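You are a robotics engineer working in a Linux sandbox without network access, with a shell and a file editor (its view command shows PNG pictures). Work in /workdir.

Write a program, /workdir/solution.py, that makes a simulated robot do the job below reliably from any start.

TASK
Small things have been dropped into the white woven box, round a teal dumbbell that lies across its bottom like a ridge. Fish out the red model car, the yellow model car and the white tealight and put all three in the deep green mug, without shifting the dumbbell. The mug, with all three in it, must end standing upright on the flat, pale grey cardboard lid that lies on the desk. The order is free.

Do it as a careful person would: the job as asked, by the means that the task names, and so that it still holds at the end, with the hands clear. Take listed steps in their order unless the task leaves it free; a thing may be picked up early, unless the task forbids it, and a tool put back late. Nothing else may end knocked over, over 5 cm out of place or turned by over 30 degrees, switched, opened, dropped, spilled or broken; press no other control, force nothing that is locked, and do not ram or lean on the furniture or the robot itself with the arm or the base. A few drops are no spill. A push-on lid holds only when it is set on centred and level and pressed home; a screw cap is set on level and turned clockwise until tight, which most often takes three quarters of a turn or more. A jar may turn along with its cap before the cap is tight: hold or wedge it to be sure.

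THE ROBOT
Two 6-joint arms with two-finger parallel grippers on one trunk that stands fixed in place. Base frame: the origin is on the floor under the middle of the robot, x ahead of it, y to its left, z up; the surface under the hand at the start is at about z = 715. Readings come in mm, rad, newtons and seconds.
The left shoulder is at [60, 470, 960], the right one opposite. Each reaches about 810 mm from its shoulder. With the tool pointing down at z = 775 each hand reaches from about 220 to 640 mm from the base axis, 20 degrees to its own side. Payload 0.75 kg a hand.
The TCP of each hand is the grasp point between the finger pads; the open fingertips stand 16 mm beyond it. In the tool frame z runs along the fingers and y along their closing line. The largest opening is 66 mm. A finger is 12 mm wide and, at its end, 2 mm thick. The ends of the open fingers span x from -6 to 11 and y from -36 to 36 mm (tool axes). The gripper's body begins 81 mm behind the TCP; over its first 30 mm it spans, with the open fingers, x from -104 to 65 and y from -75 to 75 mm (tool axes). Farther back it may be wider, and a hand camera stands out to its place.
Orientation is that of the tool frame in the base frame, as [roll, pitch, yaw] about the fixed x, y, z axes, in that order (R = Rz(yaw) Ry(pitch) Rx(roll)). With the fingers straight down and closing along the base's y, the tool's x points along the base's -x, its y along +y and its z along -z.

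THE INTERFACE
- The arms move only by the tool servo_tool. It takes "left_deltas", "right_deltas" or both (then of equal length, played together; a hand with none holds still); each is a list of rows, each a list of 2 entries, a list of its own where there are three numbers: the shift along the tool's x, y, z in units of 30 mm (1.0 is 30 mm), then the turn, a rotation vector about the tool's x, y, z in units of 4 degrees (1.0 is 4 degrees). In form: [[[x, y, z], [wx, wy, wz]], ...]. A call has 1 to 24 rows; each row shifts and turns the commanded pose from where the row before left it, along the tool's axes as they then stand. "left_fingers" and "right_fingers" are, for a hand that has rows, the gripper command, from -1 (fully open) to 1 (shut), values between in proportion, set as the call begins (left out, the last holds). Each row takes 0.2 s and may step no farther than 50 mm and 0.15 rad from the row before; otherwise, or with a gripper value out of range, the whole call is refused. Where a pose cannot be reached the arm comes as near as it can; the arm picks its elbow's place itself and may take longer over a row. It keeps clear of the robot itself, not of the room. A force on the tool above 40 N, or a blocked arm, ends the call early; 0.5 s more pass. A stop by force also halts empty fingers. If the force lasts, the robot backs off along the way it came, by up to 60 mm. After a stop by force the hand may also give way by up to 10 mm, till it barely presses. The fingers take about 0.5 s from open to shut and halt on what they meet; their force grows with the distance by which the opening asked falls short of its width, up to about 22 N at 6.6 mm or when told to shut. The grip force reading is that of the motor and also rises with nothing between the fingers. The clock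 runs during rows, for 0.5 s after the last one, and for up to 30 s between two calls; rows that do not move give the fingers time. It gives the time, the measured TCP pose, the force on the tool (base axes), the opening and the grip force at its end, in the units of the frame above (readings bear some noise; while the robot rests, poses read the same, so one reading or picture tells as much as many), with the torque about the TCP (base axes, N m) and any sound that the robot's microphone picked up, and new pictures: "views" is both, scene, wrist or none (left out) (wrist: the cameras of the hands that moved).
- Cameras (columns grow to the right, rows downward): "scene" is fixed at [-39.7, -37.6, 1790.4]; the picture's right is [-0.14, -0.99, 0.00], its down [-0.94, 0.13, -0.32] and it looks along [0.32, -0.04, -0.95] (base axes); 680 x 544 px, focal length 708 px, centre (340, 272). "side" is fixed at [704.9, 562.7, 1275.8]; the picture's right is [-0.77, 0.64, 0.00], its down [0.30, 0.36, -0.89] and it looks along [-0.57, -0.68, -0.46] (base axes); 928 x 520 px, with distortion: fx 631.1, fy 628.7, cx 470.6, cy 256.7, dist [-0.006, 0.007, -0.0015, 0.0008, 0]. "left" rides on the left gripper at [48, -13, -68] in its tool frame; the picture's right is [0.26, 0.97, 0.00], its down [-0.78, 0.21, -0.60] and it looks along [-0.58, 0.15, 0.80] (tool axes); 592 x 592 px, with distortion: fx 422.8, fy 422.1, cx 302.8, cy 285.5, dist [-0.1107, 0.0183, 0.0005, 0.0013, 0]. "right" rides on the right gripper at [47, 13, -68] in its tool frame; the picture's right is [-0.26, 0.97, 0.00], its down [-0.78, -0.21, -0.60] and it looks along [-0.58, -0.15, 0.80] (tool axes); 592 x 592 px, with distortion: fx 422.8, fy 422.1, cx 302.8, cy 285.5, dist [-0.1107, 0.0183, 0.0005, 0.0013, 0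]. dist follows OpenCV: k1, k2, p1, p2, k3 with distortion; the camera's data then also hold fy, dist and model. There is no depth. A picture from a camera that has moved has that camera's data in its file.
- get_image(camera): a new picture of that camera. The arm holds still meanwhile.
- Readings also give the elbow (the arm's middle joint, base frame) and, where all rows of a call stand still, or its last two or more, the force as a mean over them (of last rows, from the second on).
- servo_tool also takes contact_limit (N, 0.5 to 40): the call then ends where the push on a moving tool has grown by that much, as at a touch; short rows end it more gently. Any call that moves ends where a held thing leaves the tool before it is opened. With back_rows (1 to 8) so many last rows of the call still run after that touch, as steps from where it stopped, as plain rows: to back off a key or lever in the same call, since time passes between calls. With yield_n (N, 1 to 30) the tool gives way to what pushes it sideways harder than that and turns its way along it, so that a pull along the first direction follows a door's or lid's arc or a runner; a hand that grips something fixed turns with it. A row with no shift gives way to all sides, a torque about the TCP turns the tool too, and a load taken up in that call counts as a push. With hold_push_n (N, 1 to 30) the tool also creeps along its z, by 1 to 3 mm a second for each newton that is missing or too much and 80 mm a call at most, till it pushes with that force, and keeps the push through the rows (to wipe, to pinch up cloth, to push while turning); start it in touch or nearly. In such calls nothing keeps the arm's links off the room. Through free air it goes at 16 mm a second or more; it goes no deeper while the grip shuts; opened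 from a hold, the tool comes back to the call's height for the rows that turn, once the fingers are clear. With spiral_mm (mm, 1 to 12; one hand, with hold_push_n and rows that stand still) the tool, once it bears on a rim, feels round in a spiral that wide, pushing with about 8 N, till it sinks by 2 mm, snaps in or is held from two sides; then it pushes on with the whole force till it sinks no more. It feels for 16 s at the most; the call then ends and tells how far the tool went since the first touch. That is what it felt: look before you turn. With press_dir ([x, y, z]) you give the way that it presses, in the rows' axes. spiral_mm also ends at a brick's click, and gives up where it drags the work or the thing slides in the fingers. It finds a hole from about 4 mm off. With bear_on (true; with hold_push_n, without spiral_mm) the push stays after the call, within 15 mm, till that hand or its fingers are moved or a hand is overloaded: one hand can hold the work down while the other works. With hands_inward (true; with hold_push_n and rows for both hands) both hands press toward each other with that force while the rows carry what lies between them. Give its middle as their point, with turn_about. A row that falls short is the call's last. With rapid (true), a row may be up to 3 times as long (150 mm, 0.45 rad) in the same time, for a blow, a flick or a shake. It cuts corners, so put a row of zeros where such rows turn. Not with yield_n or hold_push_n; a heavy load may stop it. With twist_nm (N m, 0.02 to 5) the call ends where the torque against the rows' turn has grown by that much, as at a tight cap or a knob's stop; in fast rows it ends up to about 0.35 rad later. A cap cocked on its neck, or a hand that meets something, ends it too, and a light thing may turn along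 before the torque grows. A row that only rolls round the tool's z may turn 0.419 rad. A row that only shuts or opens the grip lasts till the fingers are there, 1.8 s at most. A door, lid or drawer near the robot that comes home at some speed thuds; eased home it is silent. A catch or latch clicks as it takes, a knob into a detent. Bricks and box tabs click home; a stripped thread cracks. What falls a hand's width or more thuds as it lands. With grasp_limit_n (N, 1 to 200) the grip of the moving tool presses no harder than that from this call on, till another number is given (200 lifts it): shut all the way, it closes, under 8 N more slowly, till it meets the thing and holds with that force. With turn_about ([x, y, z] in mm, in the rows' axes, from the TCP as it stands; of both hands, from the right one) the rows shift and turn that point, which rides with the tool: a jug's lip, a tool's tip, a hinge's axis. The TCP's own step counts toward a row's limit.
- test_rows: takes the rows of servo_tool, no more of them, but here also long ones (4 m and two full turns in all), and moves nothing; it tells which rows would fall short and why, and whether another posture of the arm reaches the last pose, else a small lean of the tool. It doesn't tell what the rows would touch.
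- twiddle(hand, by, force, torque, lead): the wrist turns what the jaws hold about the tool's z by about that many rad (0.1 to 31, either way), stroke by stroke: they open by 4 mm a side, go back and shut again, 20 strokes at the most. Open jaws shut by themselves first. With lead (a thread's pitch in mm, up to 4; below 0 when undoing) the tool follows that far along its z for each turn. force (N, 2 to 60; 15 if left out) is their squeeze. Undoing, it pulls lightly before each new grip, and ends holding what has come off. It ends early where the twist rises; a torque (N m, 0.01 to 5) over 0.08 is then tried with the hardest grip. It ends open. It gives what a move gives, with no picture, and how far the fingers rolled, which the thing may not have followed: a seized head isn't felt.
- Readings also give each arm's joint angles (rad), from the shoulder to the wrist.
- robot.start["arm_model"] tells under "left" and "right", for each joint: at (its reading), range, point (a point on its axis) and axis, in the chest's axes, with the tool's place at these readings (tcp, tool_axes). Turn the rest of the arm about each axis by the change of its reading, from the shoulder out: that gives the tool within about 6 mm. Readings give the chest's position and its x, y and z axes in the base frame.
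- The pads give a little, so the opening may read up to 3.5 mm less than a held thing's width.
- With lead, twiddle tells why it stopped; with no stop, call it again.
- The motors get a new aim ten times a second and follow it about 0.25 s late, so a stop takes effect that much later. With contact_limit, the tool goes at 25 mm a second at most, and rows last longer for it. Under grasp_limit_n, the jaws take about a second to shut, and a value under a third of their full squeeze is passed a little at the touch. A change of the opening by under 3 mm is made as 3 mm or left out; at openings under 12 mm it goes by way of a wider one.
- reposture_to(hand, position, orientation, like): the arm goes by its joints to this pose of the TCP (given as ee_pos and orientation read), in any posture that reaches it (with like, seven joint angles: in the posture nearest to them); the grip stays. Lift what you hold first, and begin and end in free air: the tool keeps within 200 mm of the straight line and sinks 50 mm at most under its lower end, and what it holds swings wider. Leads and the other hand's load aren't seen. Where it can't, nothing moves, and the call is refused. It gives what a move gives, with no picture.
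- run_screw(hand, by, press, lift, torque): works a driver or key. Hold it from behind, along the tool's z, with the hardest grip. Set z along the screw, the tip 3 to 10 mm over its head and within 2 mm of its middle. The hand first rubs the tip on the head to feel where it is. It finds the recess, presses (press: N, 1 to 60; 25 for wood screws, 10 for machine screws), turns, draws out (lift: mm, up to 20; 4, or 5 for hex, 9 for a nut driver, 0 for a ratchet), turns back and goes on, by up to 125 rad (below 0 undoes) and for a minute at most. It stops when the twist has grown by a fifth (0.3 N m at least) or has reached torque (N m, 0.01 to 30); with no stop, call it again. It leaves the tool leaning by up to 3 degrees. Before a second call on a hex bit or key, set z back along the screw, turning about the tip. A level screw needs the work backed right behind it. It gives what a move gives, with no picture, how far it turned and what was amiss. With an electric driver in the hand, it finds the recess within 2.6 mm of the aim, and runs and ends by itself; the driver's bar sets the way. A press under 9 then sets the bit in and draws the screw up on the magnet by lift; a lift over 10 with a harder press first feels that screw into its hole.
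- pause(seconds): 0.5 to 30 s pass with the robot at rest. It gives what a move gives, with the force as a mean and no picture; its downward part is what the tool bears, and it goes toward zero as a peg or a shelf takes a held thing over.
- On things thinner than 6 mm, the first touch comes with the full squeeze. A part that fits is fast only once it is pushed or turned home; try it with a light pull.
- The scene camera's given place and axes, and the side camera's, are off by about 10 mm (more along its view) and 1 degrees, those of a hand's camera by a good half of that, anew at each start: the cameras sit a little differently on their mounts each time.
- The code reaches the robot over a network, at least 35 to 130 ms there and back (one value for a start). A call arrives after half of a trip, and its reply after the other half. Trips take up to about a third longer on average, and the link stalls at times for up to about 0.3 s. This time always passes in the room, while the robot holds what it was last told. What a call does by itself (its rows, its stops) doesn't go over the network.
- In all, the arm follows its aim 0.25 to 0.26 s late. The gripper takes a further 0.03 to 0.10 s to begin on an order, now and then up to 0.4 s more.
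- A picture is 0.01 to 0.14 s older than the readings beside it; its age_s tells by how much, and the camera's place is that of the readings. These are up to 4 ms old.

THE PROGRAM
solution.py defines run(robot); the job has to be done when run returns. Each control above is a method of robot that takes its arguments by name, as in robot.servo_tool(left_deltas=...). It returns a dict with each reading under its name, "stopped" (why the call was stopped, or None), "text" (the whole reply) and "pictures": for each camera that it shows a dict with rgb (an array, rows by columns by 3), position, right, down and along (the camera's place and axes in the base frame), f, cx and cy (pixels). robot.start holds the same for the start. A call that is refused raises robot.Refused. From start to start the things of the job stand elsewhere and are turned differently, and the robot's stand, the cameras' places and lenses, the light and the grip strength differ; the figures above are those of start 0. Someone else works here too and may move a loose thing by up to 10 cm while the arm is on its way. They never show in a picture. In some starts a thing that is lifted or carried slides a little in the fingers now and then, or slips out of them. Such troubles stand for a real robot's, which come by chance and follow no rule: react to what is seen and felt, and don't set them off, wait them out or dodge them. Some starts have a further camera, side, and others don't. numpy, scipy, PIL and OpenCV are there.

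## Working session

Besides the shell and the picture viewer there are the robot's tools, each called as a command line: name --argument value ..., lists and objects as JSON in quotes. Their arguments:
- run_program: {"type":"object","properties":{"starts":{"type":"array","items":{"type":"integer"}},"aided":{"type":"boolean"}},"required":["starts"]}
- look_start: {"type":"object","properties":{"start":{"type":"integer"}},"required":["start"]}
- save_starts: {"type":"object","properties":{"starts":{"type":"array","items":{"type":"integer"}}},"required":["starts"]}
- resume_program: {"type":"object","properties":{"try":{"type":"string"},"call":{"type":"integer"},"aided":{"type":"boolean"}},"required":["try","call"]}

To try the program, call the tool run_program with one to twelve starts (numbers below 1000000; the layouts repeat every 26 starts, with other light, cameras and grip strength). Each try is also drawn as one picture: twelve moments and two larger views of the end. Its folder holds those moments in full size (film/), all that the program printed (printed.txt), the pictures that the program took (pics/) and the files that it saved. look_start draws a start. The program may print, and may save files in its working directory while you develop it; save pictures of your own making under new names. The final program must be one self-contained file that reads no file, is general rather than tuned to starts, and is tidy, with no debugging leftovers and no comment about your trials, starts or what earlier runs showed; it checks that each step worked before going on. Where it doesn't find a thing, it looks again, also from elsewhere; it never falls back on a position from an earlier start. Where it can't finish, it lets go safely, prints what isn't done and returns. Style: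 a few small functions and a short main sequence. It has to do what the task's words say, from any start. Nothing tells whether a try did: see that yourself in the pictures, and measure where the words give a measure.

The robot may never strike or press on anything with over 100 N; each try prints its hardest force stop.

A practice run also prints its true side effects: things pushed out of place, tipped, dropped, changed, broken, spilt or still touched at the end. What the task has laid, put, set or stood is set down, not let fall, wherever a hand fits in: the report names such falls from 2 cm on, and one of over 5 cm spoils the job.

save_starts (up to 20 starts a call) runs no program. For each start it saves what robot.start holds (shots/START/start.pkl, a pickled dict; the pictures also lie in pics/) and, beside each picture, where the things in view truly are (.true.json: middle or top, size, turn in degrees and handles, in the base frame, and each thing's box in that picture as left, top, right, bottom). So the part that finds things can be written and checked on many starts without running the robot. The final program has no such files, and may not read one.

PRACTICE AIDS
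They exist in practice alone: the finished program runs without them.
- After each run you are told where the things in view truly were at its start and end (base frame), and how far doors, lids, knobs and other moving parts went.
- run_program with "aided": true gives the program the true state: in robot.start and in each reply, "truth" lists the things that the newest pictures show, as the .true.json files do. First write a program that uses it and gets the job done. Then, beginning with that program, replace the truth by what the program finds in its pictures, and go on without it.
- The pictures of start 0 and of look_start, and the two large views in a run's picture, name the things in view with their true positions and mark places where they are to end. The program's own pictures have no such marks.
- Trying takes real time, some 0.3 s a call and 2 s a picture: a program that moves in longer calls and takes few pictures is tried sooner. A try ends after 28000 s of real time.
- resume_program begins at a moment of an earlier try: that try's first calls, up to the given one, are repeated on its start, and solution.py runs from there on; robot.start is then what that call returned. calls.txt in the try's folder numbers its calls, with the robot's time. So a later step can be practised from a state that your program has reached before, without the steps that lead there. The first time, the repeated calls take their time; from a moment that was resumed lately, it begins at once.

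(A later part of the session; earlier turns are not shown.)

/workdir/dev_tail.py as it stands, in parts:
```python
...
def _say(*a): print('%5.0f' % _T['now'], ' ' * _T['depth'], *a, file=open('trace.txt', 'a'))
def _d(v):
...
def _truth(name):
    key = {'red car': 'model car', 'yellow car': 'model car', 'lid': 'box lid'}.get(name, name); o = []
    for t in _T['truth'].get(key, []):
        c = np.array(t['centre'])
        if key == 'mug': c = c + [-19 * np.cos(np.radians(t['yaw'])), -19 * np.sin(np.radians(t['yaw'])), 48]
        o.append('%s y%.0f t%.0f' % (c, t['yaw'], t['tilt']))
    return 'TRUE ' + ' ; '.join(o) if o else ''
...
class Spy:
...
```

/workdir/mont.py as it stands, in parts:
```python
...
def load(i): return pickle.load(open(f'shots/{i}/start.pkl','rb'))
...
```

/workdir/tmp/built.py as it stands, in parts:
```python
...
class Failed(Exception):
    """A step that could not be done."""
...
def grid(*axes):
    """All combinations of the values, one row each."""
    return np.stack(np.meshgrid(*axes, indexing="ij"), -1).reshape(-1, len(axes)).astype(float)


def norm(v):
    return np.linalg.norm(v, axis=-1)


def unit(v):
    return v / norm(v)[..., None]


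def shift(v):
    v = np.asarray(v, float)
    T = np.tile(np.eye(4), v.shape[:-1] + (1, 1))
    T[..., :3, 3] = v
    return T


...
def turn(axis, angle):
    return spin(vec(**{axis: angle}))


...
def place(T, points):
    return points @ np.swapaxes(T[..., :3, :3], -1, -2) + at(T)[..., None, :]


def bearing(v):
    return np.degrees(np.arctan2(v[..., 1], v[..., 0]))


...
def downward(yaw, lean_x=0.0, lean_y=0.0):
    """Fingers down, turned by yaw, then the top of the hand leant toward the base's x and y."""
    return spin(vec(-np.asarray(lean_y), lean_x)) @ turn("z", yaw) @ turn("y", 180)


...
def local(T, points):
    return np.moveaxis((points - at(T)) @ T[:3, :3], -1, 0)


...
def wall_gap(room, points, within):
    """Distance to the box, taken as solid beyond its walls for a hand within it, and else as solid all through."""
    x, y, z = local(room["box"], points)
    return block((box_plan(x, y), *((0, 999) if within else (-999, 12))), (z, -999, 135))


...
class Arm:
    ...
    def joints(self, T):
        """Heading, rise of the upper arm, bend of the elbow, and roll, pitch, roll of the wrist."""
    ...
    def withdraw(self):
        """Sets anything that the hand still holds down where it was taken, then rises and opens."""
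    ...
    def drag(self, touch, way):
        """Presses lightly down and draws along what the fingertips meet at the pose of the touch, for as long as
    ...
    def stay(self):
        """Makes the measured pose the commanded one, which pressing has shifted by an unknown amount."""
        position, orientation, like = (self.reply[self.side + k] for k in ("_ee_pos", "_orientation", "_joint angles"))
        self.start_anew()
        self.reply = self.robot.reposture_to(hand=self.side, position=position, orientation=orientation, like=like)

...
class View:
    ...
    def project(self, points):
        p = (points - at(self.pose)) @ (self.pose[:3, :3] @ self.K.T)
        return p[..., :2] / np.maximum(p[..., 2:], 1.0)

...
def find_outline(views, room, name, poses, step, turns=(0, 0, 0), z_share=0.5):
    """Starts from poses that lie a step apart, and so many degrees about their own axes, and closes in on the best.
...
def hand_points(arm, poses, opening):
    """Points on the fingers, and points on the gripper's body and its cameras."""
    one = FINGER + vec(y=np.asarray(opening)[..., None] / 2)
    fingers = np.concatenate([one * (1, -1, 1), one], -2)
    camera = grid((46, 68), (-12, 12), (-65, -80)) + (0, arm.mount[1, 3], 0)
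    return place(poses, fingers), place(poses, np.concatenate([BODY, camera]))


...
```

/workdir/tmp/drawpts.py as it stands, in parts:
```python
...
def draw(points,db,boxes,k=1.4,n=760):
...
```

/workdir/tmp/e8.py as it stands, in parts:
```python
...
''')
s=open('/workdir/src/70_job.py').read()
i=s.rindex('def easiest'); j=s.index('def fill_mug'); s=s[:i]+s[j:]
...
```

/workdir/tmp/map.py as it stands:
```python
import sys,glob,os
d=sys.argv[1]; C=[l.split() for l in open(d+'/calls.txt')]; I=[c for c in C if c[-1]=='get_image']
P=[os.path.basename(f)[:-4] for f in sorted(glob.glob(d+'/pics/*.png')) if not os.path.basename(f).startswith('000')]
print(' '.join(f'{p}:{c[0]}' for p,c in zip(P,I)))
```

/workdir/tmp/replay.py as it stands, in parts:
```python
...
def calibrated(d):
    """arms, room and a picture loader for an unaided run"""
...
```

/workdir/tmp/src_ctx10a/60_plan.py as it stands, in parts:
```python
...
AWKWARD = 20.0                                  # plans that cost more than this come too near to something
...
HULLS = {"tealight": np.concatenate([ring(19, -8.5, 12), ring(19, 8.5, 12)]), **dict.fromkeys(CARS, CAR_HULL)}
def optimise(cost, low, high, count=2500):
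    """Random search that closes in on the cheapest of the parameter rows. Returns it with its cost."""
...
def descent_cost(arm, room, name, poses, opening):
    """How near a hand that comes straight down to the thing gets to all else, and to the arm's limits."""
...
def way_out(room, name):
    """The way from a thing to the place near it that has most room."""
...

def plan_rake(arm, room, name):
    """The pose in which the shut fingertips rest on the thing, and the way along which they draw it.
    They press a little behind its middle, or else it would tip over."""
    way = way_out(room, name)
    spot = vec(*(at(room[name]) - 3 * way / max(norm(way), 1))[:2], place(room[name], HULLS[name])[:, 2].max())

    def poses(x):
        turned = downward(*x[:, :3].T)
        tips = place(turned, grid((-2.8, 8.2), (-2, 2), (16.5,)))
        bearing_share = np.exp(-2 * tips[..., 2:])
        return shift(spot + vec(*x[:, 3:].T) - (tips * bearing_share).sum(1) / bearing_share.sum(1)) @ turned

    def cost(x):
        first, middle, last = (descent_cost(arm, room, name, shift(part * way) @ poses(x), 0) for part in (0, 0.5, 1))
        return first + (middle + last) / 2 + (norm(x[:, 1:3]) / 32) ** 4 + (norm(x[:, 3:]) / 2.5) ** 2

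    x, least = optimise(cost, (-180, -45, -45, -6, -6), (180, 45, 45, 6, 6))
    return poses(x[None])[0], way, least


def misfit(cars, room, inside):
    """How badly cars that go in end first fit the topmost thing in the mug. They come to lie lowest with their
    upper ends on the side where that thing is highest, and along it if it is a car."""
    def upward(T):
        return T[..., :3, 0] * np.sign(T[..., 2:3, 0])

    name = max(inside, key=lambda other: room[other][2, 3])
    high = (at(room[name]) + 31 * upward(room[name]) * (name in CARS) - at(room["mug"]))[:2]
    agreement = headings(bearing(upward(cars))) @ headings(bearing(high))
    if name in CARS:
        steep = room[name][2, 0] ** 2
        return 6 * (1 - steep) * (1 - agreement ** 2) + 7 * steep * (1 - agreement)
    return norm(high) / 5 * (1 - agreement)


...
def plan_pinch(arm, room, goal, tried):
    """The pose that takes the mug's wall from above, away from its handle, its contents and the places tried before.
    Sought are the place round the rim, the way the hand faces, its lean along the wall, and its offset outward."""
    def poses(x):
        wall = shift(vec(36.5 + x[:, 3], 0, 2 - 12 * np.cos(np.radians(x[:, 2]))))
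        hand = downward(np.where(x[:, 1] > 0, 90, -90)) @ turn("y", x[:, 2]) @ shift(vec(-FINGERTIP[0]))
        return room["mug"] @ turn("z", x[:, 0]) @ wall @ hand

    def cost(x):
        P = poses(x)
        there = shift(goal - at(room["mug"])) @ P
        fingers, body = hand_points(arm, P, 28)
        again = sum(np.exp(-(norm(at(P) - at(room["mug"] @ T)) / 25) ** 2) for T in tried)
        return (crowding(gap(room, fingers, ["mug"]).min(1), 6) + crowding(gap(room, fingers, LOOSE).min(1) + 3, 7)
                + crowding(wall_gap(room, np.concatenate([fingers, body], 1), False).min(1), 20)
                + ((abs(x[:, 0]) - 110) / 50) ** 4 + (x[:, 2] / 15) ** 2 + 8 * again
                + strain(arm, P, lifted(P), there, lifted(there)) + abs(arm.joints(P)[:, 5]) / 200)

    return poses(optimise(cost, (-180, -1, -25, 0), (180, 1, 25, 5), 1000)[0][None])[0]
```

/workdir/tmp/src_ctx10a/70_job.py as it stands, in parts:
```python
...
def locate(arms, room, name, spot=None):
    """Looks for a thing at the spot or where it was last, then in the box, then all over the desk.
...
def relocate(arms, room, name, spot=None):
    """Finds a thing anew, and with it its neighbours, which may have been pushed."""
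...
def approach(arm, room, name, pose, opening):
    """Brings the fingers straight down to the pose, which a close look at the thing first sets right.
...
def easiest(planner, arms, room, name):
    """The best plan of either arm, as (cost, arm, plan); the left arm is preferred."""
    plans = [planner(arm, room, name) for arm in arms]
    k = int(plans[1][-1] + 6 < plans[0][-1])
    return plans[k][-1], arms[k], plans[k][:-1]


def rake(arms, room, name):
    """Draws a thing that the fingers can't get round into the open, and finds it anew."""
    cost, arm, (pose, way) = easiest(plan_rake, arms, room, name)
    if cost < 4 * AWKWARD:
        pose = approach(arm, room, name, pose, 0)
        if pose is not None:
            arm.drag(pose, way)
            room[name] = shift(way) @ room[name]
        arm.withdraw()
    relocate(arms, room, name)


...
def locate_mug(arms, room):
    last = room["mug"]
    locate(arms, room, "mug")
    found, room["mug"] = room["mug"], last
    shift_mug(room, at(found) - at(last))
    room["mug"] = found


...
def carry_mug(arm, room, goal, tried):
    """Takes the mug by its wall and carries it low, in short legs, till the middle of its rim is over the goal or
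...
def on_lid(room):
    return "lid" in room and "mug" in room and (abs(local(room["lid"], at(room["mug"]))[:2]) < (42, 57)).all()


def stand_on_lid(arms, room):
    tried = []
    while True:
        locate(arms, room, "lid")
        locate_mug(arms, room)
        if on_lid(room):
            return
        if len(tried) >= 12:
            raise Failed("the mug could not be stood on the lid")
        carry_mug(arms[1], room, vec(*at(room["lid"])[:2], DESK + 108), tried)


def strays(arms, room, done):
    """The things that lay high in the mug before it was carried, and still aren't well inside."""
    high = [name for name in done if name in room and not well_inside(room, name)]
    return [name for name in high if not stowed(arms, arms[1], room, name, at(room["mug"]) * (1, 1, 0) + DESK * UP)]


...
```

resume_program --try "047_start40050" --call 103 --aided true

```text
start 40050: the program ran to its end; ended at 199 s after 1 calls; force stops 0; side effects: toy car is still touched; picture: runs/051_start40050/film.png
truly, at the start (base frame, mm): model car middle [380.0, 230.0, 738.0], turned -90.0 degrees; mug middle [306.0, -180.0, 762.0], turned -86.0 degrees; model car middle [340.0, 70.0, 738.0], turned -90.0 degrees; tealight middle [420.0, 70.0, 731.0], turned -90.0 degrees; box lid middle [335.0, -391.0, 721.0], turned -75.0 degrees; dumbbell middle [380.0, 150.0, 756.0], turned 0.0 degrees; woven box middle [380.0, 150.0, 782.0], turned -90.0 degrees; model car front wheels middle [340.0, 51.0, 729.0], turned to -0.0 degrees (shut 0.0, open 360.0); model car rear wheels middle [340.0, 89.0, 729.0], turned to -0.0 degrees (shut 0.0, open 360.0); model car front wheels middle [380.0, 211.0, 729.0], turned to -0.0 degrees (shut 0.0, open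 360.0); model car rear wheels middle [380.0, 249.0, 729.0], turned to -0.0 degrees (shut 0.0, open 360.0); timer dial middle [574.0, -16.0, 759.0], turned to 0.0 degrees (shut 0.0, open 270.0); start key middle [557.0, -95.0, 751.0], slid to -0.0 (shut 0.0, open 2.0); stretch timer middle [570.0, -50.0, 733.0], turned -90.0 degrees; massage ball middle [610.0, 140.0, 752.0], turned -90.0 degrees; massage ball middle [610.0, 220.0, 752.0], turned -90.0 degrees
truly, at the end (base frame, mm): model car middle [380.0, 230.0, 738.0], turned -90.0 degrees; mug middle [306.0, -180.0, 762.0], turned -86.0 degrees; model car middle [342.0, 67.0, 908.0], turned -93.0 degrees; tealight middle [294.0, -157.0, 730.0], turned -82.0 degrees; box lid middle [335.0, -391.0, 721.0], turned -75.0 degrees; dumbbell middle [380.0, 150.0, 756.0], turned 0.0 degrees; model car rear wheels middle [342.0, 86.0, 899.0], turned to 2.8 degrees (shut 0.0, open 360.0); model car front wheels middle [340.0, 48.0, 899.0], turned to 4.1 degrees (shut 0.0, open 360.0); woven box middle [380.0, 150.0, 782.0], turned -90.0 degrees; model car front wheels middle [380.0, 211.0, 729.0], turned to 0.0 degrees (shut 0.0, open 360.0); timer dial middle [574.0, -16.0, 759.0], turned to 0.0 degrees (shut 0.0, open 270.0); stretch timer middle [570.0, -50.0, 733.0], turned -90.0 degrees; start key middle [557.0, -95.0, 751.0], slid to -0.0 (shut 0.0, open 2.0); massage ball middle [610.0, 140.0, 752.0], turned -90.0 degrees; ball tray middle [610.0, 180.0, 730.0], turned -90.0 degrees; massage ball middle [610.0, 220.0, 752.0], turned -90.0 degrees
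truly, parts that move: model car front wheels turns from 0 (shut) to 360 (open) degrees: -0 at the start, -0 to -0 on the way, -0 at the end; model car rear wheels turns from 0 (shut) to 360 (open) degrees: -0 at the start, -0 to -0 on the way, -0 at the end; model car front wheels turns from 0 (shut) to 360 (open) degrees: -0 at the start, -0 to -0 on the way, 0 at the end; model car rear wheels turns from 0 (shut) to 360 (open) degrees: -0 at the start, -0 to -0 on the way, 0 at the end; timer dial turns from 0 (shut) to 270 (open) degrees: 0 at the start, 0 to 0 on the way, 0 at the end; start key slides from 0 (shut) to 2 (open) mm: -0 at the start, -0 to -0 on the way, -0 at the end; model car rear wheels turns from 0 (shut) to 360 (open) degrees: 2.4 at the start, 2.4 to 2.4 on the way, 2.4 at the end; model car front wheels turns from 0 (shut) to 360 (open) degrees: 3.1 at the start, 3.1 to 3.1 on the way, 3.1 at the end
dumbbell [380.0, 150.0, 756.0] 0.0
woven box [380.0, 150.0, 782.0] -90.0
```

```bash
cd /workdir && cat > tmp/r50.py <<'EOF'
from replay import *
arms,room,view=calibrated('/workdir/runs/047_start40050'); print(at(room['box']),at(room['dumbbell']),bearing(room['box'][:3,0]))
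a=arms[0]
for n,z,w in ((72,733,52),(115,740,50),(163,740,50)):
    v=view(n); T=v.tool.copy(); print(n,at(T),T[:3,2]*100,bearing(-T[:3,0]))
    for dz in (0,5,20):
        T[2,3]=z+dz
        f,b=hand_points(a,T[None],np.array([w]))
        for nm,p in(('fingers',f),('body',b)):
            g=wall_gap(room,p,True)[0]; k=g.argmin(); print('   ',dz,nm,'wall',g.min().round(1),np.array(local(room['box'],p[0,k])),'db',gap(room,p,['dumbbell']).min().round(1))
EOF
cd tmp; python r50.py; sed -n 93,103p ../runs/047_start40050/calls.txt | tr '\n' ';';sed -n 135,145p ../runs/047_start40050/calls.txt | tr '\n' ';'
```

```text
[385.9 149.2 715.8] [387.3 150.6 758.3] 0.26783233908576504
72 [424.2  73.9 798.2] [ 20.5 -14.2 -96.8] 108.04907230564368
    0 fingers wall 23.7 [ 86.3 -79.   74.9] db 4.5
    0 body wall 8.9 [101.1 -66.1 111.7] db 15.1
    5 fingers wall 23.7 [ 86.3 -79.   79.9] db 7.0
    5 body wall 8.9 [101.1 -66.1 116.7] db 16.5
    20 fingers wall 23.7 [ 86.3 -79.   94.9] db 14.6
    20 body wall 8.9 [101.1 -66.1 131.7] db 27.5
115 [350.4  74.3 801.7] [-17.3 -32.5 -93. ] 91.03335613427522
    0 fingers wall 31.1 [-78.9 -35.1  67.4] db 9.8
    0 body wall 12.9 [-97.1 -20.9 102.9] db 9.8
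    5 fingers wall 31.1 [-78.9 -35.1  72.4] db 12.3
    5 body wall 12.9 [-97.1 -20.9 107.9] db 12.4
    20 fingers wall 31.1 [-78.9 -35.1  87.4] db 19.9
    20 body wall 12.9 [-97.1 -20.9 122.9] db 22.1
163 [386.8 228.4 798. ] [  1.3  30.3 -95.3] -90.08470993821938
    0 fingers wall 46.2 [-50.7  93.8  75.8] db 11.5
    0 body wall 15.5 [-26.2 124.5 106.4] db 16.4
    5 fingers wall 46.2 [-50.7  93.8  80.8] db 14.0
    5 body wall 15.5 [-26.2 124.5 111.4] db 20.6
    20 fingers wall 46.2 [-50.7  93.8  95.8] db 21.3
    20 body wall 15.5 [-26.2 124.5 126.4] db 35.6
93 186.9 s get_image;94 188.2 s servo_tool;95 189.5 s servo_tool;96 190.3 s servo_tool;97 191.1 s servo_tool;98 191.8 s servo_tool;99 193.0 s servo_tool;100 195.2 s servo_tool;101 196.6 s servo_tool;102 198.3 s servo_tool;103 198.4 s get_image;135 261.4 s get_image;136 262.6 s servo_tool;137 263.4 s servo_tool;138 264.1 s servo_tool;139 265.1 s servo_tool;140 265.9 s servo_tool;141 267.1 s servo_tool;142 268.9 s servo_tool;143 270.2 s servo_tool;144 272.0 s servo_tool;145 272.1 s get_image;
```

resume_program --try "047_start40050" --call 135 --aided true

```text
start 40050: the program ran to its end; ended at 262 s after 1 calls; force stops 0; side effects: none; picture: runs/052_start40050/film.png
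truly, at the start (base frame, mm): model car middle [380.0, 230.0, 738.0], turned -90.0 degrees; mug middle [306.0, -180.0, 762.0], turned -86.0 degrees; model car middle [340.0, 70.0, 738.0], turned -90.0 degrees; tealight middle [420.0, 70.0, 731.0], turned -90.0 degrees; box lid middle [335.0, -391.0, 721.0], turned -75.0 degrees; dumbbell middle [380.0, 150.0, 756.0], turned 0.0 degrees; woven box middle [380.0, 150.0, 782.0], turned -90.0 degrees; model car front wheels middle [340.0, 51.0, 729.0], turned to -0.0 degrees (shut 0.0, open 360.0); model car rear wheels middle [340.0, 89.0, 729.0], turned to -0.0 degrees (shut 0.0, open 360.0); model car front wheels middle [380.0, 211.0, 729.0], turned to -0.0 degrees (shut 0.0, open 360.0); model car rear wheels middle [380.0, 249.0, 729.0], turned to -0.0 degrees (shut 0.0, open 360.0); timer dial middle [574.0, -16.0, 759.0], turned to 0.0 degrees (shut 0.0, open 270.0); start key middle [557.0, -95.0, 751.0], slid to -0.0 (shut 0.0, open 2.0); stretch timer middle [570.0, -50.0, 733.0], turned -90.0 degrees; massage ball middle [610.0, 140.0, 752.0], turned -90.0 degrees; massage ball middle [610.0, 220.0, 752.0], turned -90.0 degrees
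truly, at the end (base frame, mm): model car middle [380.0, 230.0, 738.0], turned -90.0 degrees; mug middle [306.0, -180.0, 762.0], turned -86.0 degrees; model car middle [306.0, -169.0, 772.0], turned 66.0 degrees; tealight middle [305.0, -160.0, 730.0], turned -81.0 degrees; box lid middle [335.0, -391.0, 721.0], turned -75.0 degrees; dumbbell middle [380.0, 150.0, 756.0], turned 0.0 degrees; model car front wheels middle [380.0, 211.0, 729.0], turned to 0.0 degrees (shut 0.0, open 360.0); model car rear wheels middle [380.0, 249.0, 729.0], turned to 0.0 degrees (shut 0.0, open 360.0); woven box middle [380.0, 150.0, 782.0], turned -90.0 degrees; massage ball middle [610.0, 220.0, 752.0], turned -90.0 degrees; ball tray middle [610.0, 180.0, 730.0], turned -90.0 degrees; massage ball middle [610.0, 140.0, 752.0], turned -90.0 degrees; dumbbell middle [640.0, 350.0, 741.0], turned 5.0 degrees; timer dial middle [574.0, -16.0, 759.0], turned to 0.0 degrees (shut 0.0, open 270.0); stretch timer middle [570.0, -50.0, 733.0], turned -90.0 degrees; model car rear wheels middle [300.0, -184.0, 785.0], turned to -258.8 degrees (shut 0.0, open 360.0)
truly, parts that move: model car front wheels turns from 0 (shut) to 360 (open) degrees: -0 at the start, -0 to -0 on the way, -0 at the end; model car rear wheels turns from 0 (shut) to 360 (open) degrees: -0 at the start, -0 to -0 on the way, -0 at the end; model car front wheels turns from 0 (shut) to 360 (open) degrees: -0 at the start, -0 to -0 on the way, 0 at the end; model car rear wheels turns from 0 (shut) to 360 (open) degrees: -0 at the start, -0 to -0 on the way, 0 at the end; timer dial turns from 0 (shut) to 270 (open) degrees: 0 at the start, 0 to 0 on the way, 0 at the end; start key slides from 0 (shut) to 2 (open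) mm: -0 at the start, -0 to -0 on the way, -0 at the end; model car rear wheels turns from 0 (shut) to 360 (open) degrees: 2.8 at the start, -258.8 to 2.8 on the way, -258.8 at the end; model car front wheels turns from 0 (shut) to 360 (open) degrees: 4.1 at the start, 4.1 to 4.1 on the way, 4.1 at the end
dumbbell [380.0, 150.0, 756.0] 0.0
woven box [380.0, 150.0, 782.0] -90.0
dumbbell [640.0, 350.0, 741.0] 5.0
```

```bash
cd /workdir && cat > tmp/r50.py <<'EOF'
from replay import *
arms,room,view=calibrated('/workdir/runs/047_start40050')
a=arms[0]
for n,w in ((92,46),(131,37),(141,37),(177,37),(183,37)):
    v=view(n); T=v.tool.copy(); q=a.joints(T); print(n,at(T),T[:3,2]*100,bearing(-T[:3,0]),q)
    f,b=hand_points(a,T[None],np.array([w]))
    wrist=at(T)-a.links[2]*T[:3,2]
    elbow=at(shift(a.shoulder)@turn('z',q[0])@turn('y',-q[1])@shift(vec(a.links[0])))
    for nm,p in(('fingers',f),('body',b),('fore',np.linspace(wrist,elbow,20)[None]),('hand',np.linspace(wrist,at(T),20)[None])):
        g=wall_gap(room,p,False)[0]; k=g.argmin(); print('   ',nm,'wall',g.min().round(1),np.array(local(room['box'],p[0,k])),np.array(local(T,p[0,k])))
print(a.links)
EOF
cd tmp; python r50.py
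```

```text
92 [ 311.9 -157.1  828.6] [ 33.6 -49.6 -80. ] 122.85955426018572 [-70.7  25.1  44.8  15.4  35.4 156.4]
    fingers wall 79.3 [ -65.5 -230.   149.1] [-25.3 -50.2 -63.5]
    body wall 33.0 [-136.1 -165.6  137.7] [-106.  -26. -110.]
    fore wall 154.1 [-142.1 -206.6  272.7] [  -0.    -0.  -199.7]
    hand wall 120.5 [-110.5 -253.7  197. ] [  -0.     0.  -105.1]
131 [ 315.2 -110.7  879.6] [ -6.7 -69.7 -71.4] -113.30155822533999 [-58.7  37.4  61.6 -44.9  36.4  79.8]
    fingers wall 56.2 [-102.1 -183.   181. ] [ 30.7 -45.7 -63.5]
    body wall 26.5 [ -73.2 -161.8  159.6] [ 68. -27. -65.]
    fore wall 171.4 [ -57.9 -120.4  306.4] [   0.     0.  -199.7]
    hand wall 97.1 [ -68.3 -222.9  201.3] [  0.   -0.  -52.6]
141 [ 313.7 -158.9  834.8] [ -6.1 -70.6 -70.6] -113.34390930164518 [-61.4  24.8  46.9 -42.1  35.7  74.6]
    fingers wall 80.1 [-104.3 -231.2  135.3] [ 30.7 -45.7 -63.5]
    body wall 47.5 [ -74.5 -199.5  124.2] [ 68. -27. -80.]
    fore wall 125.9 [ -60.8 -166.9  260. ] [  -0.     0.  -199.7]
    hand wall 99.0 [ -65.6 -218.8  208.1] [  -0.     0.  -126.1]
177 [ 303.2 -113.8  881.5] [ 14.8 -65.9 -73.8] -68.1335515041295 [-64.7  41.1  67.1 -21.5  23.6  22.4]
    fingers wall 62.4 [ -55.8 -199.   176.1] [ 29.3  45.  -45.5]
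    body wall 43.0 [-114.8 -173.8  168.3] [ 68.  -3. -65.]
    fore wall 178.0 [-113. -131.  313.] [   0.    -0.  -199.7]
    hand wall 103.0 [ -91.6 -228.   204.5] [  0.   -0.  -52.6]
183 [ 311.4 -159.4  835. ] [ 14.1 -66.  -73.8] -69.52444284095002 [-65.8  27.8  51.4 -19.   25.8  20. ]
    fingers wall 80.5 [ -48.8 -232.2  142.1] [ 30.7  45.7 -63.5]
    body wall 58.3 [ -25.8 -194.1  175.3] [  29.   76. -110.]
    fore wall 134.1 [-103.4 -176.4  266.5] [  -0.    -0.  -199.7]
    hand wall 105.9 [ -91.9 -231.9  204.5] [  -0.    -0.  -115.6]
[305.9 300.  199.7]
```

resume_program --try "047_start40050" --call 141 --aided true

```text
start 40050: the program ran to its end; ended at 267 s after 1 calls; force stops 0; side effects: woven box is still touched; picture: runs/053_start40050/film.png
truly, at the start (base frame, mm): model car middle [380.0, 230.0, 738.0], turned -90.0 degrees; mug middle [306.0, -180.0, 762.0], turned -86.0 degrees; model car middle [340.0, 70.0, 738.0], turned -90.0 degrees; tealight middle [420.0, 70.0, 731.0], turned -90.0 degrees; box lid middle [335.0, -391.0, 721.0], turned -75.0 degrees; dumbbell middle [380.0, 150.0, 756.0], turned 0.0 degrees; woven box middle [380.0, 150.0, 782.0], turned -90.0 degrees; model car front wheels middle [340.0, 51.0, 729.0], turned to -0.0 degrees (shut 0.0, open 360.0); model car rear wheels middle [340.0, 89.0, 729.0], turned to -0.0 degrees (shut 0.0, open 360.0); model car front wheels middle [380.0, 211.0, 729.0], turned to -0.0 degrees (shut 0.0, open 360.0); model car rear wheels middle [380.0, 249.0, 729.0], turned to -0.0 degrees (shut 0.0, open 360.0); timer dial middle [574.0, -16.0, 759.0], turned to 0.0 degrees (shut 0.0, open 270.0); start key middle [557.0, -95.0, 751.0], slid to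 -0.0 (shut 0.0, open 2.0); stretch timer middle [570.0, -50.0, 733.0], turned -90.0 degrees; massage ball middle [610.0, 140.0, 752.0], turned -90.0 degrees; massage ball middle [610.0, 220.0, 752.0], turned -90.0 degrees
truly, at the end (base frame, mm): model car middle [380.0, 230.0, 738.0], turned -90.0 degrees; mug middle [306.0, -180.0, 762.0], turned -86.0 degrees; model car middle [306.0, -169.0, 772.0], turned 66.0 degrees; tealight middle [305.0, -160.0, 730.0], turned -81.0 degrees; box lid middle [335.0, -391.0, 721.0], turned -75.0 degrees; dumbbell middle [380.0, 150.0, 756.0], turned 0.0 degrees; model car front wheels middle [380.0, 211.0, 729.0], turned to 0.0 degrees (shut 0.0, open 360.0); model car rear wheels middle [380.0, 249.0, 729.0], turned to 0.0 degrees (shut 0.0, open 360.0); woven box middle [380.0, 150.0, 782.0], turned -90.0 degrees; massage ball middle [610.0, 220.0, 752.0], turned -90.0 degrees; ball tray middle [610.0, 180.0, 730.0], turned -90.0 degrees; massage ball middle [610.0, 140.0, 752.0], turned -90.0 degrees; dumbbell middle [640.0, 350.0, 741.0], turned 5.0 degrees; timer dial middle [574.0, -16.0, 759.0], turned to 0.0 degrees (shut 0.0, open 270.0); stretch timer middle [570.0, -50.0, 733.0], turned -90.0 degrees; model car rear wheels middle [300.0, -184.0, 785.0], turned to -258.8 degrees (shut 0.0, open 360.0)
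truly, parts that move: model car front wheels turns from 0 (shut) to 360 (open) degrees: -0 at the start, -0 to -0 on the way, -0 at the end; model car rear wheels turns from 0 (shut) to 360 (open) degrees: -0 at the start, -0 to -0 on the way, -0 at the end; model car front wheels turns from 0 (shut) to 360 (open) degrees: -0 at the start, -0 to -0 on the way, -0 at the end; model car rear wheels turns from 0 (shut) to 360 (open) degrees: -0 at the start, -0 to -0 on the way, 0 at the end; timer dial turns from 0 (shut) to 270 (open) degrees: 0 at the start, 0 to 0 on the way, 0 at the end; start key slides from 0 (shut) to 2 (open) mm: -0 at the start, -0 to -0 on the way, -0 at the end; model car front wheels turns from 0 (shut) to 360 (open) degrees: 0 at the start, 0 to 0 on the way, 0 at the end; model car rear wheels turns from 0 (shut) to 360 (open) degrees: -258.8 at the start, -258.8 to -258.8 on the way, -258.8 at the end
dumbbell [380.0, 150.0, 756.0] 0.0
woven box [380.0, 150.0, 782.0] -90.0
dumbbell [640.0, 350.0, 741.0] 5.0
```

```bash
cd /workdir && python - <<'EOF'
p='src/60_plan.py'; s=open(p).read()
a=s.index('def plan_rake'); b=s.index('def misfit')
s=s[:a]+'''def plan_drag(arm, room, name, spot, way, leeway):
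    """The pose in which the shut fingertips rest near a spot on the thing and can draw it along the way."""
    def poses(x):
        turned = downward(*x[:, :3].T)
        tips = place(turned, grid((-2.8, 8.2), (-2, 2), (16.5,)))
        bearing_share = np.exp(-2 * tips[..., 2:])
        return shift(spot + leeway * vec(*x[:, 3:].T) - (tips * bearing_share).sum(1) / bearing_share.sum(1)) @ turned

    def cost(x):
        P = poses(x)
        first, middle, last = (descent_cost(arm, shifted(room, name, part * way), name, shift(part * way) @ P, 0)
                               for part in (0, 0.5, 1))
        return first + (middle + last) / 2 + (norm(x[:, 1:3]) / 32) ** 4 + norm(x[:, 3:]) ** 2

    x, least = optimise(cost, (-180, -45, -45, -2.4, -2.4), (180, 45, 45, 2.4, 2.4))
    return poses(x[None])[0], way, least


def plan_rake(arm, room, name):
    """Draws a thing into the open. The fingers press a little behind its middle, or else it would tip over."""
    way = way_out(room, name)
    spot = vec(*(at(room[name]) - 3 * way / max(norm(way), 1))[:2], place(room[name], HULLS[name])[:, 2].max())
    return plan_drag(arm, room, name, spot, way, 2.5)


'''+s[b:]
s=s.replace('''        first, middle, last = (descent_cost(arm, shifted(room, name, part * way), name, shift(part * way) @ P, 0)
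                               for part in (0, 0.5, 1))
''','''        first, middle, last = (descent_cost(arm, room, name, shift(part * way) @ P, 0) for part in (0, 0.5, 1))
''')
s=s.replace('''    """The pose that takes the mug's wall from above, away from its handle, its contents and the places tried before.
    Sought are the place round the rim, the way the hand faces, its lean along the wall, and its offset outward."""''','''    """The pose that takes the mug's wall from above, away from its handle, its contents and the places tried before,
    and at its side: should it slip, it swings across its way then and not into the lid's edge.
    Sought are the place round the rim, the way the hand faces, its lean along the wall, and its offset outward."""''')
s=s.replace('''        again = sum(np.exp(-(norm(at(P) - at(room["mug"] @ T)) / 25) ** 2) for T in tried)
''','''        again = sum(np.exp(-(norm(at(P) - at(room["mug"] @ T)) / 25) ** 2) for T in tried)
        behind = unit(at(room["mug"]) - at(P)) @ unit(goal - at(room["mug"]))
''')
s=s.replace('''(x[:, 2] / 15) ** 2 + 8 * again
''','''(x[:, 2] / 15) ** 2 + 8 * again + 4 * (behind + 0.15) ** 2
''')
open(p,'w').write(s)
p='src/70_job.py'; s=open(p).read()
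s=s.replace('''def rake(arms, room, name):
    """Draws a thing that the fingers can't get round into the open, and finds it anew."""
    cost, arm, (pose, way) = easiest(plan_rake, arms, room, name)
    if cost < 4 * AWKWARD:
        pose = approach(arm, room, name, pose, 0)
        if pose is not None:
            arm.drag(pose, way)
            room[name] = shift(way) @ room[name]
        arm.withdraw()
    relocate(arms, room, name)
''','''def draw(arm, room, name, pose, way):
    """Draws a thing along with the shut fingertips."""
    pose = approach(arm, room, name, pose, 0)
    if pose is not None:
        arm.drag(pose, way)
        room[name] = shift(way) @ room[name]
    arm.withdraw()


def rake(arms, room, name):
    """Draws a thing that the fingers can't get round into the open, and finds it anew."""
    cost, arm, plan = easiest(plan_rake, arms, room, name)
    if cost < 4 * AWKWARD:
        draw(arm, room, name, *plan)
    relocate(arms, room, name)
''')
s=s.replace('''def stand_on_lid(arms, room):
    tried = []
    while True:
        locate(arms, room, "lid")
        locate_mug(arms, room)
        if on_lid(room):
            return
        if len(tried) >= 12:
            raise Failed("the mug could not be stood on the lid")
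        carry_mug(arms[1], room, vec(*at(room["lid"])[:2], DESK + 108), tried)
''','''def stand_on_lid(arms, room):
    """Stands the mug on the lid; if that has pushed the lid away, draws it back to its place."""
    tried, home = [], None
    for _ in range(14):
        locate(arms, room, "lid")
        locate_mug(arms, room)
        middle = at(room["lid"])
        home = middle if home is None else home
        way = (home - middle) * (1, 1, 0)
        if not on_lid(room):
            carry_mug(arms[1], room, middle + 95 * UP, tried)
        elif norm(way) > 30:
            draw(arms[1], room, "lid", *plan_drag(arms[1], room, "lid", middle + 60 * unit(way), way, 7)[:2])
        else:
            return
    raise Failed("the mug could not be stood on the lid, with the lid in its place")
''')
open(p,'w').write(s)
EOF
cat > tmp/hook_lid.py <<'EOF'


import types
def _resume(robot, s, cal):
    st = pickle.load(open('/workdir/shots/%d/start.pkl' % s, 'rb')); C, db, B = pickle.load(open(cal, 'rb'))
    arms = [Arm(types.SimpleNamespace(start=st), h) for h in ('left', 'right')]; r = robot.pause(seconds=0.5)
    for a, (o, m) in zip(arms, C): a.robot, a.reply, a.offsets, a.mount = robot, r, o, m
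    arms[0].other, arms[1].other = arms[::-1]; arms[0].parked = True; arms[1].stay()
    return arms, {'dumbbell': db, 'box': B}
def run(robot):
    try:
        arms, room = _resume(Spy(robot), 40050, '/workdir/tmp/cal047_40050.pkl')
        room['lid'] = shift((365, -454, 728)); room['mug'] = shift((365, -454, 823)); home = vec(343, -390, 728)
        for k in range(3):
            locate(arms, room, 'lid'); locate_mug(arms, room); middle = at(room['lid']); way = (home - middle) * (1, 1, 0)
            _say('WAY', way, _truth('lid'), _truth('mug'))
            if norm(way) < 15: break
            plan = plan_drag(arms[1], room, "lid", middle + 60 * unit(way), way, 7); _say('PLAN', _d(plan))
            draw(arms[1], room, 'lid', *plan[:2])
    except Exception: _say(traceback.format_exc())
EOF
./build.sh dev && cat tmp/hook_lid.py >> solution.py && ls tmp/cal047*
```

```text
1554 solution.py
tmp/cal047_40046.pkl
tmp/cal047_40050.pkl
```

resume_program --try "047_start40050" --call 254 --aided true

```text
start 40050: the program ran to its end; ended at 490 s after 40 calls; force stops 0; side effects: none; picture: runs/054_start40050/film.png
truly, at the start (base frame, mm): model car middle [380.0, 230.0, 738.0], turned -90.0 degrees; mug middle [306.0, -180.0, 762.0], turned -86.0 degrees; model car middle [340.0, 70.0, 738.0], turned -90.0 degrees; tealight middle [420.0, 70.0, 731.0], turned -90.0 degrees; box lid middle [335.0, -391.0, 721.0], turned -75.0 degrees; dumbbell middle [380.0, 150.0, 756.0], turned 0.0 degrees; woven box middle [380.0, 150.0, 782.0], turned -90.0 degrees; model car front wheels middle [340.0, 51.0, 729.0], turned to -0.0 degrees (shut 0.0, open 360.0); model car rear wheels middle [340.0, 89.0, 729.0], turned to -0.0 degrees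 (shut 0.0, open 360.0); model car front wheels middle [380.0, 211.0, 729.0], turned to -0.0 degrees (shut 0.0, open 360.0); model car rear wheels middle [380.0, 249.0, 729.0], turned to -0.0 degrees (shut 0.0, open 360.0); timer dial middle [574.0, -16.0, 759.0], turned to 0.0 degrees (shut 0.0, open 270.0); start key middle [557.0, -95.0, 751.0], slid to -0.0 (shut 0.0, open 2.0); stretch timer middle [570.0, -50.0, 733.0], turned -90.0 degrees; massage ball middle [610.0, 140.0, 752.0], turned -90.0 degrees; massage ball middle [610.0, 220.0, 752.0], turned -90.0 degrees
truly, at the end (base frame, mm): model car middle [334.0, -400.0, 800.0], turned -45.0 degrees; mug middle [331.0, -416.0, 775.0], turned -96.0 degrees; model car middle [334.0, -399.0, 763.0], turned -71.0 degrees; box lid middle [332.0, -401.0, 721.0], turned -78.0 degrees; dumbbell middle [382.0, 149.0, 756.0], turned 0.0 degrees; model car front wheels middle [348.0, -414.0, 804.0], turned to -11.1 degrees (shut 0.0, open 360.0); model car rear wheels middle [327.0, -393.0, 781.0], turned to 0.6 degrees (shut 0.0, open 360.0); model car rear wheels middle [327.0, -380.0, 770.0], turned to -338.2 degrees (shut 0.0, open 360.0); woven box middle [382.0, 149.0, 782.0], turned -90.0 degrees; dumbbell middle [630.0, 450.0, 741.0], turned -6.0 degrees; left pedal middle [670.0, -638.0, 896.0], turned to -0.0 degrees (shut 0.0, open 360.0)
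truly, parts that move: model car front wheels turns from 0 (shut) to 360 (open) degrees: -0 at the start, -0 to -0 on the way, -0 at the end; model car rear wheels turns from 0 (shut) to 360 (open) degrees: -0 at the start, -0 to -0 on the way, -0 at the end; model car front wheels turns from 0 (shut) to 360 (open) degrees: -0 at the start, -0 to -0 on the way, -0 at the end; model car rear wheels turns from 0 (shut) to 360 (open) degrees: -0 at the start, -0 to -0 on the way, -0 at the end; timer dial turns from 0 (shut) to 270 (open) degrees: 0 at the start, 0 to 0 on the way, 0 at the end; start key slides from 0 (shut) to 2 (open) mm: -0 at the start, -0 to -0 on the way, -0 at the end; model car rear wheels turns from 0 (shut) to 360 (open) degrees: 0.8 at the start, 0.6 to 2.5 on the way, 0.6 at the end; model car front wheels turns from 0 (shut) to 360 (open) degrees: -13.1 at the start, -13.1 to -13.1 on the way, -13.1 at the end
```

```bash
cd /workdir && cat $(ls -d runs/* | tail -1)/trace.txt | cut -c1-190
```

```text
  424  > locate (L R)  lid
  424   > search (L R)  lid ([ 365. -454.  728.] [ 310. -450.  730.] [ 530. -450.  730.] [ 310. -250.  730.]..)
  428     find_outline (<[ 366.6 -450.5  730.6] y102 t0 sx0> 0.65)
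  428     find_lid#0 (v0 v1)  lid [ 365. -454.  728.] 170 -> <[ 366.6 -450.5  730.6] y102 t0 sx0> 3s TRUE [ 358. -455.  721.] y-78 t0
  428   < search -> (v0 v1) 3s TRUE [ 358. -455.  721.] y-78 t0
  428  < locate -> (v0 v1) 3s TRUE [ 358. -455.  721.] y-78 t0
  428  > locate (L R)  mug
  428   > search (L R)  mug ([ 365. -454.  823.] [ 310. -450.  730.] [ 530. -450.  730.] [ 310. -250.  730.]..)
  436     find_outline (<[ 367.5 -450.2  822.4] y0 t0 sx0> 0.80)
  436     find_mug#1 (v2 v3)  mug [ 365. -454.  823.] 170 -> <[ 367.5 -450.2  822.4] y-96 t0 sx0> 1s TRUE [ 358.  -452.1  823. ] y-96 t0
  436   < search -> (v2 v3) 1s TRUE [ 358.  -452.1  823. ] y-96 t0
  436  < locate -> (v2 v3) 1s TRUE [ 358.  -452.1  823. ] y-96 t0
  436  WAY [-23.6  60.5  -0. ] TRUE [ 358. -455.  721.] y-78 t0 TRUE [ 358.  -452.1  823. ] y-96 t0
  436  PLAN (<[ 342.5 -390.5  747. ] y29 l-1,21> [-23.6  60.5  -0. ] 0.61)
  447    grip 0 -> 0.0 at [ 340.5 -389.8  902.4] lag [1.2 0.7 2.6]
  448    reach <[ 342.5 -390.5  910. ] y29 l-1,21> True err [2.1 1.7 3.7] lag [ 4.1  0.8 11.6] n 1 w 0.0
  451    reach <[ 342.5 -390.5  802. ] y29 l-1,21> True err [1.5 0.6 2.1] lag [5.2 3.9 8.6] n 3 w 0.0
  451   find_outline (<[ 364.1 -454.8  730.3] y102 t0 sx0> 0.46)
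  451   recheck#2 v4  lid -> <[ 364.1 -454.8  730.3] y102 t0 sx0> 0s TRUE [ 358. -455.  721.] y-78 t0
  453    reach <[ 340.  -394.8  774. ] y29 l-1,21> True err [1.  0.2 0.8] lag [4.8 0.8 7.9] n 2 w 0.0
  456    reach <[ 340.  -394.8  753. ] y29 l-1,21> True err [ 0.6 -0.4 -0.5] lag [2.8 1.7 0.2] n 3 w 0.0
  460    pressed [-1.1 -0.9 -1.5] [-5.2, -2.7, 9.4]
  463  ** MOVED mug [ 356. -471.  775.] [ 351. -454.  775.] yaw -96.0 tilt 0
  463  ** MOVED model car [ 359. -453.  763.] [ 353. -436.  763.] yaw -71.0 tilt 174
  463  ** MOVED box lid [ 358. -455.  721.] [ 352. -438.  721.] yaw -78.0 tilt 0
  463    pressed [-7.5 15.9 -1.5] [-5.6, -11.2, 10.7]
  466  ** MOVED mug [ 351. -454.  775.] [ 341. -435.  775.] yaw -96.0 tilt 0
  466  ** MOVED model car [ 353. -436.  763.] [ 344. -417.  763.] yaw -71.0 tilt 173
  466  ** MOVED box lid [ 352. -438.  721.] [ 342. -419.  721.] yaw -78.0 tilt 0
  466    pressed [-18.2  35.8  -1.8] [-5.1, -10.1, 10.6]
  468  ** MOVED mug [ 341. -435.  775.] [ 332. -417.  775.] yaw -96.0 tilt 0
  468  ** MOVED box lid [ 342. -419.  721.] [ 332. -401.  721.] yaw -78.0 tilt 0
  468    pressed [-27.4  54.9  -1.8] [-4.2, -11.2, 10.0]
  470    reach <[ 312.6 -339.9  910. ] y29 l-1,21> True err [-2.8  3.1 -5.8] lag [ 5.1 -1.6 11.8] n 1 w 0.0
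  473    grip 66 -> 66.1 at [ 308.8 -337.1  903.1] lag [0.9 0.3 1.1]
  473  > locate (L R)  lid
  473   > search (L R)  lid ([ 340.5 -394.3  730.3] [ 310. -450.  730.] [ 310. -250.  730.] [ 530. -450.  730.]..)
  477    ** MOVED tealight [ 369. -461.  743.] [ 344. -407.  743.] yaw -114.0 tilt 0
  484     find_outline (<[ 341.  -398.6  728.8] y102 t0 sx0> 0.69)
  484     find_lid#3 (v5 v6)  lid [ 340.5 -394.3  730.3] 170 -> <[ 341.  -398.6  728.8] y102 t0 sx0> 2s TRUE [ 332. -401.  721.] y-78 t0
  484   < search -> (v5 v6) 2s TRUE [ 332. -401.  721.] y-78 t0
  484  < locate -> (v5 v6) 2s TRUE [ 332. -401.  721.] y-78 t0
  484  > locate (L R)  mug
  484   > search (L R)  mug ([ 367.5 -450.2  822.4] [ 310. -450.  730.] [ 530. -450.  730.] [ 310. -250.  730.]..)
  490     find_outline (<[ 342.6 -396.2  822.4] y0 t0 sx0> 0.81)
  490     find_mug#4 (v7 v8)  mug [ 367.5 -450.2  822.4] 170 -> <[ 342.6 -396.2  822.4] y-96 t0 sx0> 1s TRUE [ 333.  -397.1  823. ] y-96 t0
  490   < search -> (v7 v8) 1s TRUE [ 333.  -397.1  823. ] y-96 t0
  490  < locate -> (v7 v8) 1s TRUE [ 333.  -397.1  823. ] y-96 t0
  490  WAY [ 2.   8.6 -0. ] TRUE [ 332. -401.  721.] y-78 t0 TRUE [ 333.  -397.1  823. ] y-96 t0
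```

```bash
cd /workdir && python tmp/map.py runs/047_start40046 | cut -c300-1500; cat > tmp/r46.py <<'EOF'
from replay import *
d='/workdir/runs/047_start40046'
arms,room,view=calibrated(d); a=arms[0]
room['red car']=shift(at(room['box'])+(-40,-80,17))@turn('z',90);room['yellow car']=shift(at(room['box'])+(0,80,17))@turn('z',90)
room['tealight']=shift((463,-14,732))
P,way,c=plan_rake(a,room,'tealight'); print(at(P),P[:3,2]*100,way,c)
ims=[]
for n in (114,213,286):
    v=view(n,0.); T=v.tool.copy(); print(n,at(T))
    if n==286: room['tealight']=shift((441,-3,730))
    f,s=find_outline([v],room,'tealight',shift(grid(*[np.arange(-12,13,2)]*2,(0,)))@room['tealight'],2); print('  recheck',at(f),s)
    T[2,3]=at(P)[2]
    fi,b=hand_points(a,T[None],np.array([0.]))
    print('  tip',place(T,FINGERTIP[None]))
    for nm,p in(('fingers',fi),('body',b)):
        g=wall_gap(room,p,True)[0]; k=g.argmin(); print('   ',nm,'wall',g.min().round(1),np.array(local(room['box'],p[0,k])),np.array(local(T,p[0,k])),'db',gap(room,p,['dumbbell']).min().round(1))
    im=v.rgb.copy()
    for q in v.project(place(f,OUTLINES['tealight'][0])): cv2.circle(im,tuple(q.astype(int).tolist()),1,(255,0,0),-1)
    ims.append(im)
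cv2.imwrite('/workdir/tmp/o.png',np.hstack(ims)[...,::-1])
EOF
cd tmp; python r46.py; sed -n 168,190p ../runs/047_start40046/calls.txt | tr '\n' ';' | sed 's/servo_tool/s/g; s/get_image/IMG/g'
```

```text
4_left:68 086_left:70 088_left:72 093_left:75 096_left:77 098_left:79 102_left:82 104_left:84 114_left:93 129_left:106 131_left:108 133_left:110 136_left:112 139_left:114 141_left:116 143_left:118 147_left:121 149_left:123 151_left:125 153_left:127 157_left:130 159_left:132 162_left:135 165_left:137 167_left:139 169_left:141 171_left:143 175_left:146 177_left:148 180_left:150 182_left:152 185_left:155 187_left:157 190_left:159 192_left:161 194_left:163 197_left:166 200_left:168 202_left:170 205_left:173 207_left:175 213_left:180 228_left:194 230_left:196 232_left:198 234_left:200 242_left:207 248_left:213 250_left:215 252_left:217 255_left:219 261_left:224 273_left:236 275_left:238 278_left:240 280_left:242 286_left:248 301_left:262 303_left:264 305_left:266 307_left:268 315_left:275 327_left:287 332_left:292 340_left:299 345_left:304 347_left:306 350_left:309 352_left:311 357_left:316 371_left:329 374_left:332 378_left:336 383_left:341 385_left:343 387_left:345 390_left:347 396_left:353 404_left:361 407_left:364 415_left:372 420_left:377 423_left:379 425_left:381 428_left:384 430_left:386 432_left:388 434_left:390 437_left:393 442_right:397 444_right:399 446_right:401 448_right:403
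[456.3 -12.5 758.5] [ 41.9 -28.7 -86.2] [-60.  35.   0.] 59.30381990610086
114 [457.8 -12.5 784.9]
  recheck [462.4 -12.6 732.6] 0.7238025963540731
  tip [[464.5 -14.8 743.3]]
    fingers wall 5.8 [  44.1 -134.2   83. ] [-23.9 -26.5 -45.5] db 46.5
    body wall -2.2 [112.2 -45.4 127.2] [ 29.  76. -80.] db 14.5
213 [455.9 -14.3 786.5]
  recheck [462.7 -12.9 732.3] 0.7042191353518359
  tip [[462.6 -17.2 743.4]]
    fingers wall 5.2 [  42.5 -134.8   83.7] [-23.9 -26.5 -45.5] db 45.3
    body wall -2.3 [ -15.9 -142.3   97.4] [-26. -76. -80.] db 14.8
286 [436.4  -4.5 784.6]
  recheck [439.4  -2.3 731. ] 0.6136787588750812
  tip [[441.7  -7.5 742.9]]
    fingers wall 15.0 [  27.5 -125.    87.6] [-23.9 -26.5 -45.5] db 35.7
    body wall 6.0 [104.  -62.8 134.8] [ -8.  76. -80.] db 24.5
168 410.0 s IMG;169 412.6 s s;170 412.7 s IMG;171 418.5 s s;172 423.1 s s;173 423.2 s IMG;174 426.4 s s;175 426.5 s IMG;176 444.4 s s;177 446.4 s s;178 447.3 s s;179 448.9 s s;180 449.0 s IMG;181 450.0 s s;182 451.2 s s;183 452.0 s s;184 452.9 s s;185 453.7 s s;186 454.7 s s;187 457.7 s s;188 460.7 s s;189 463.7 s s;190 465.8 s s;
```

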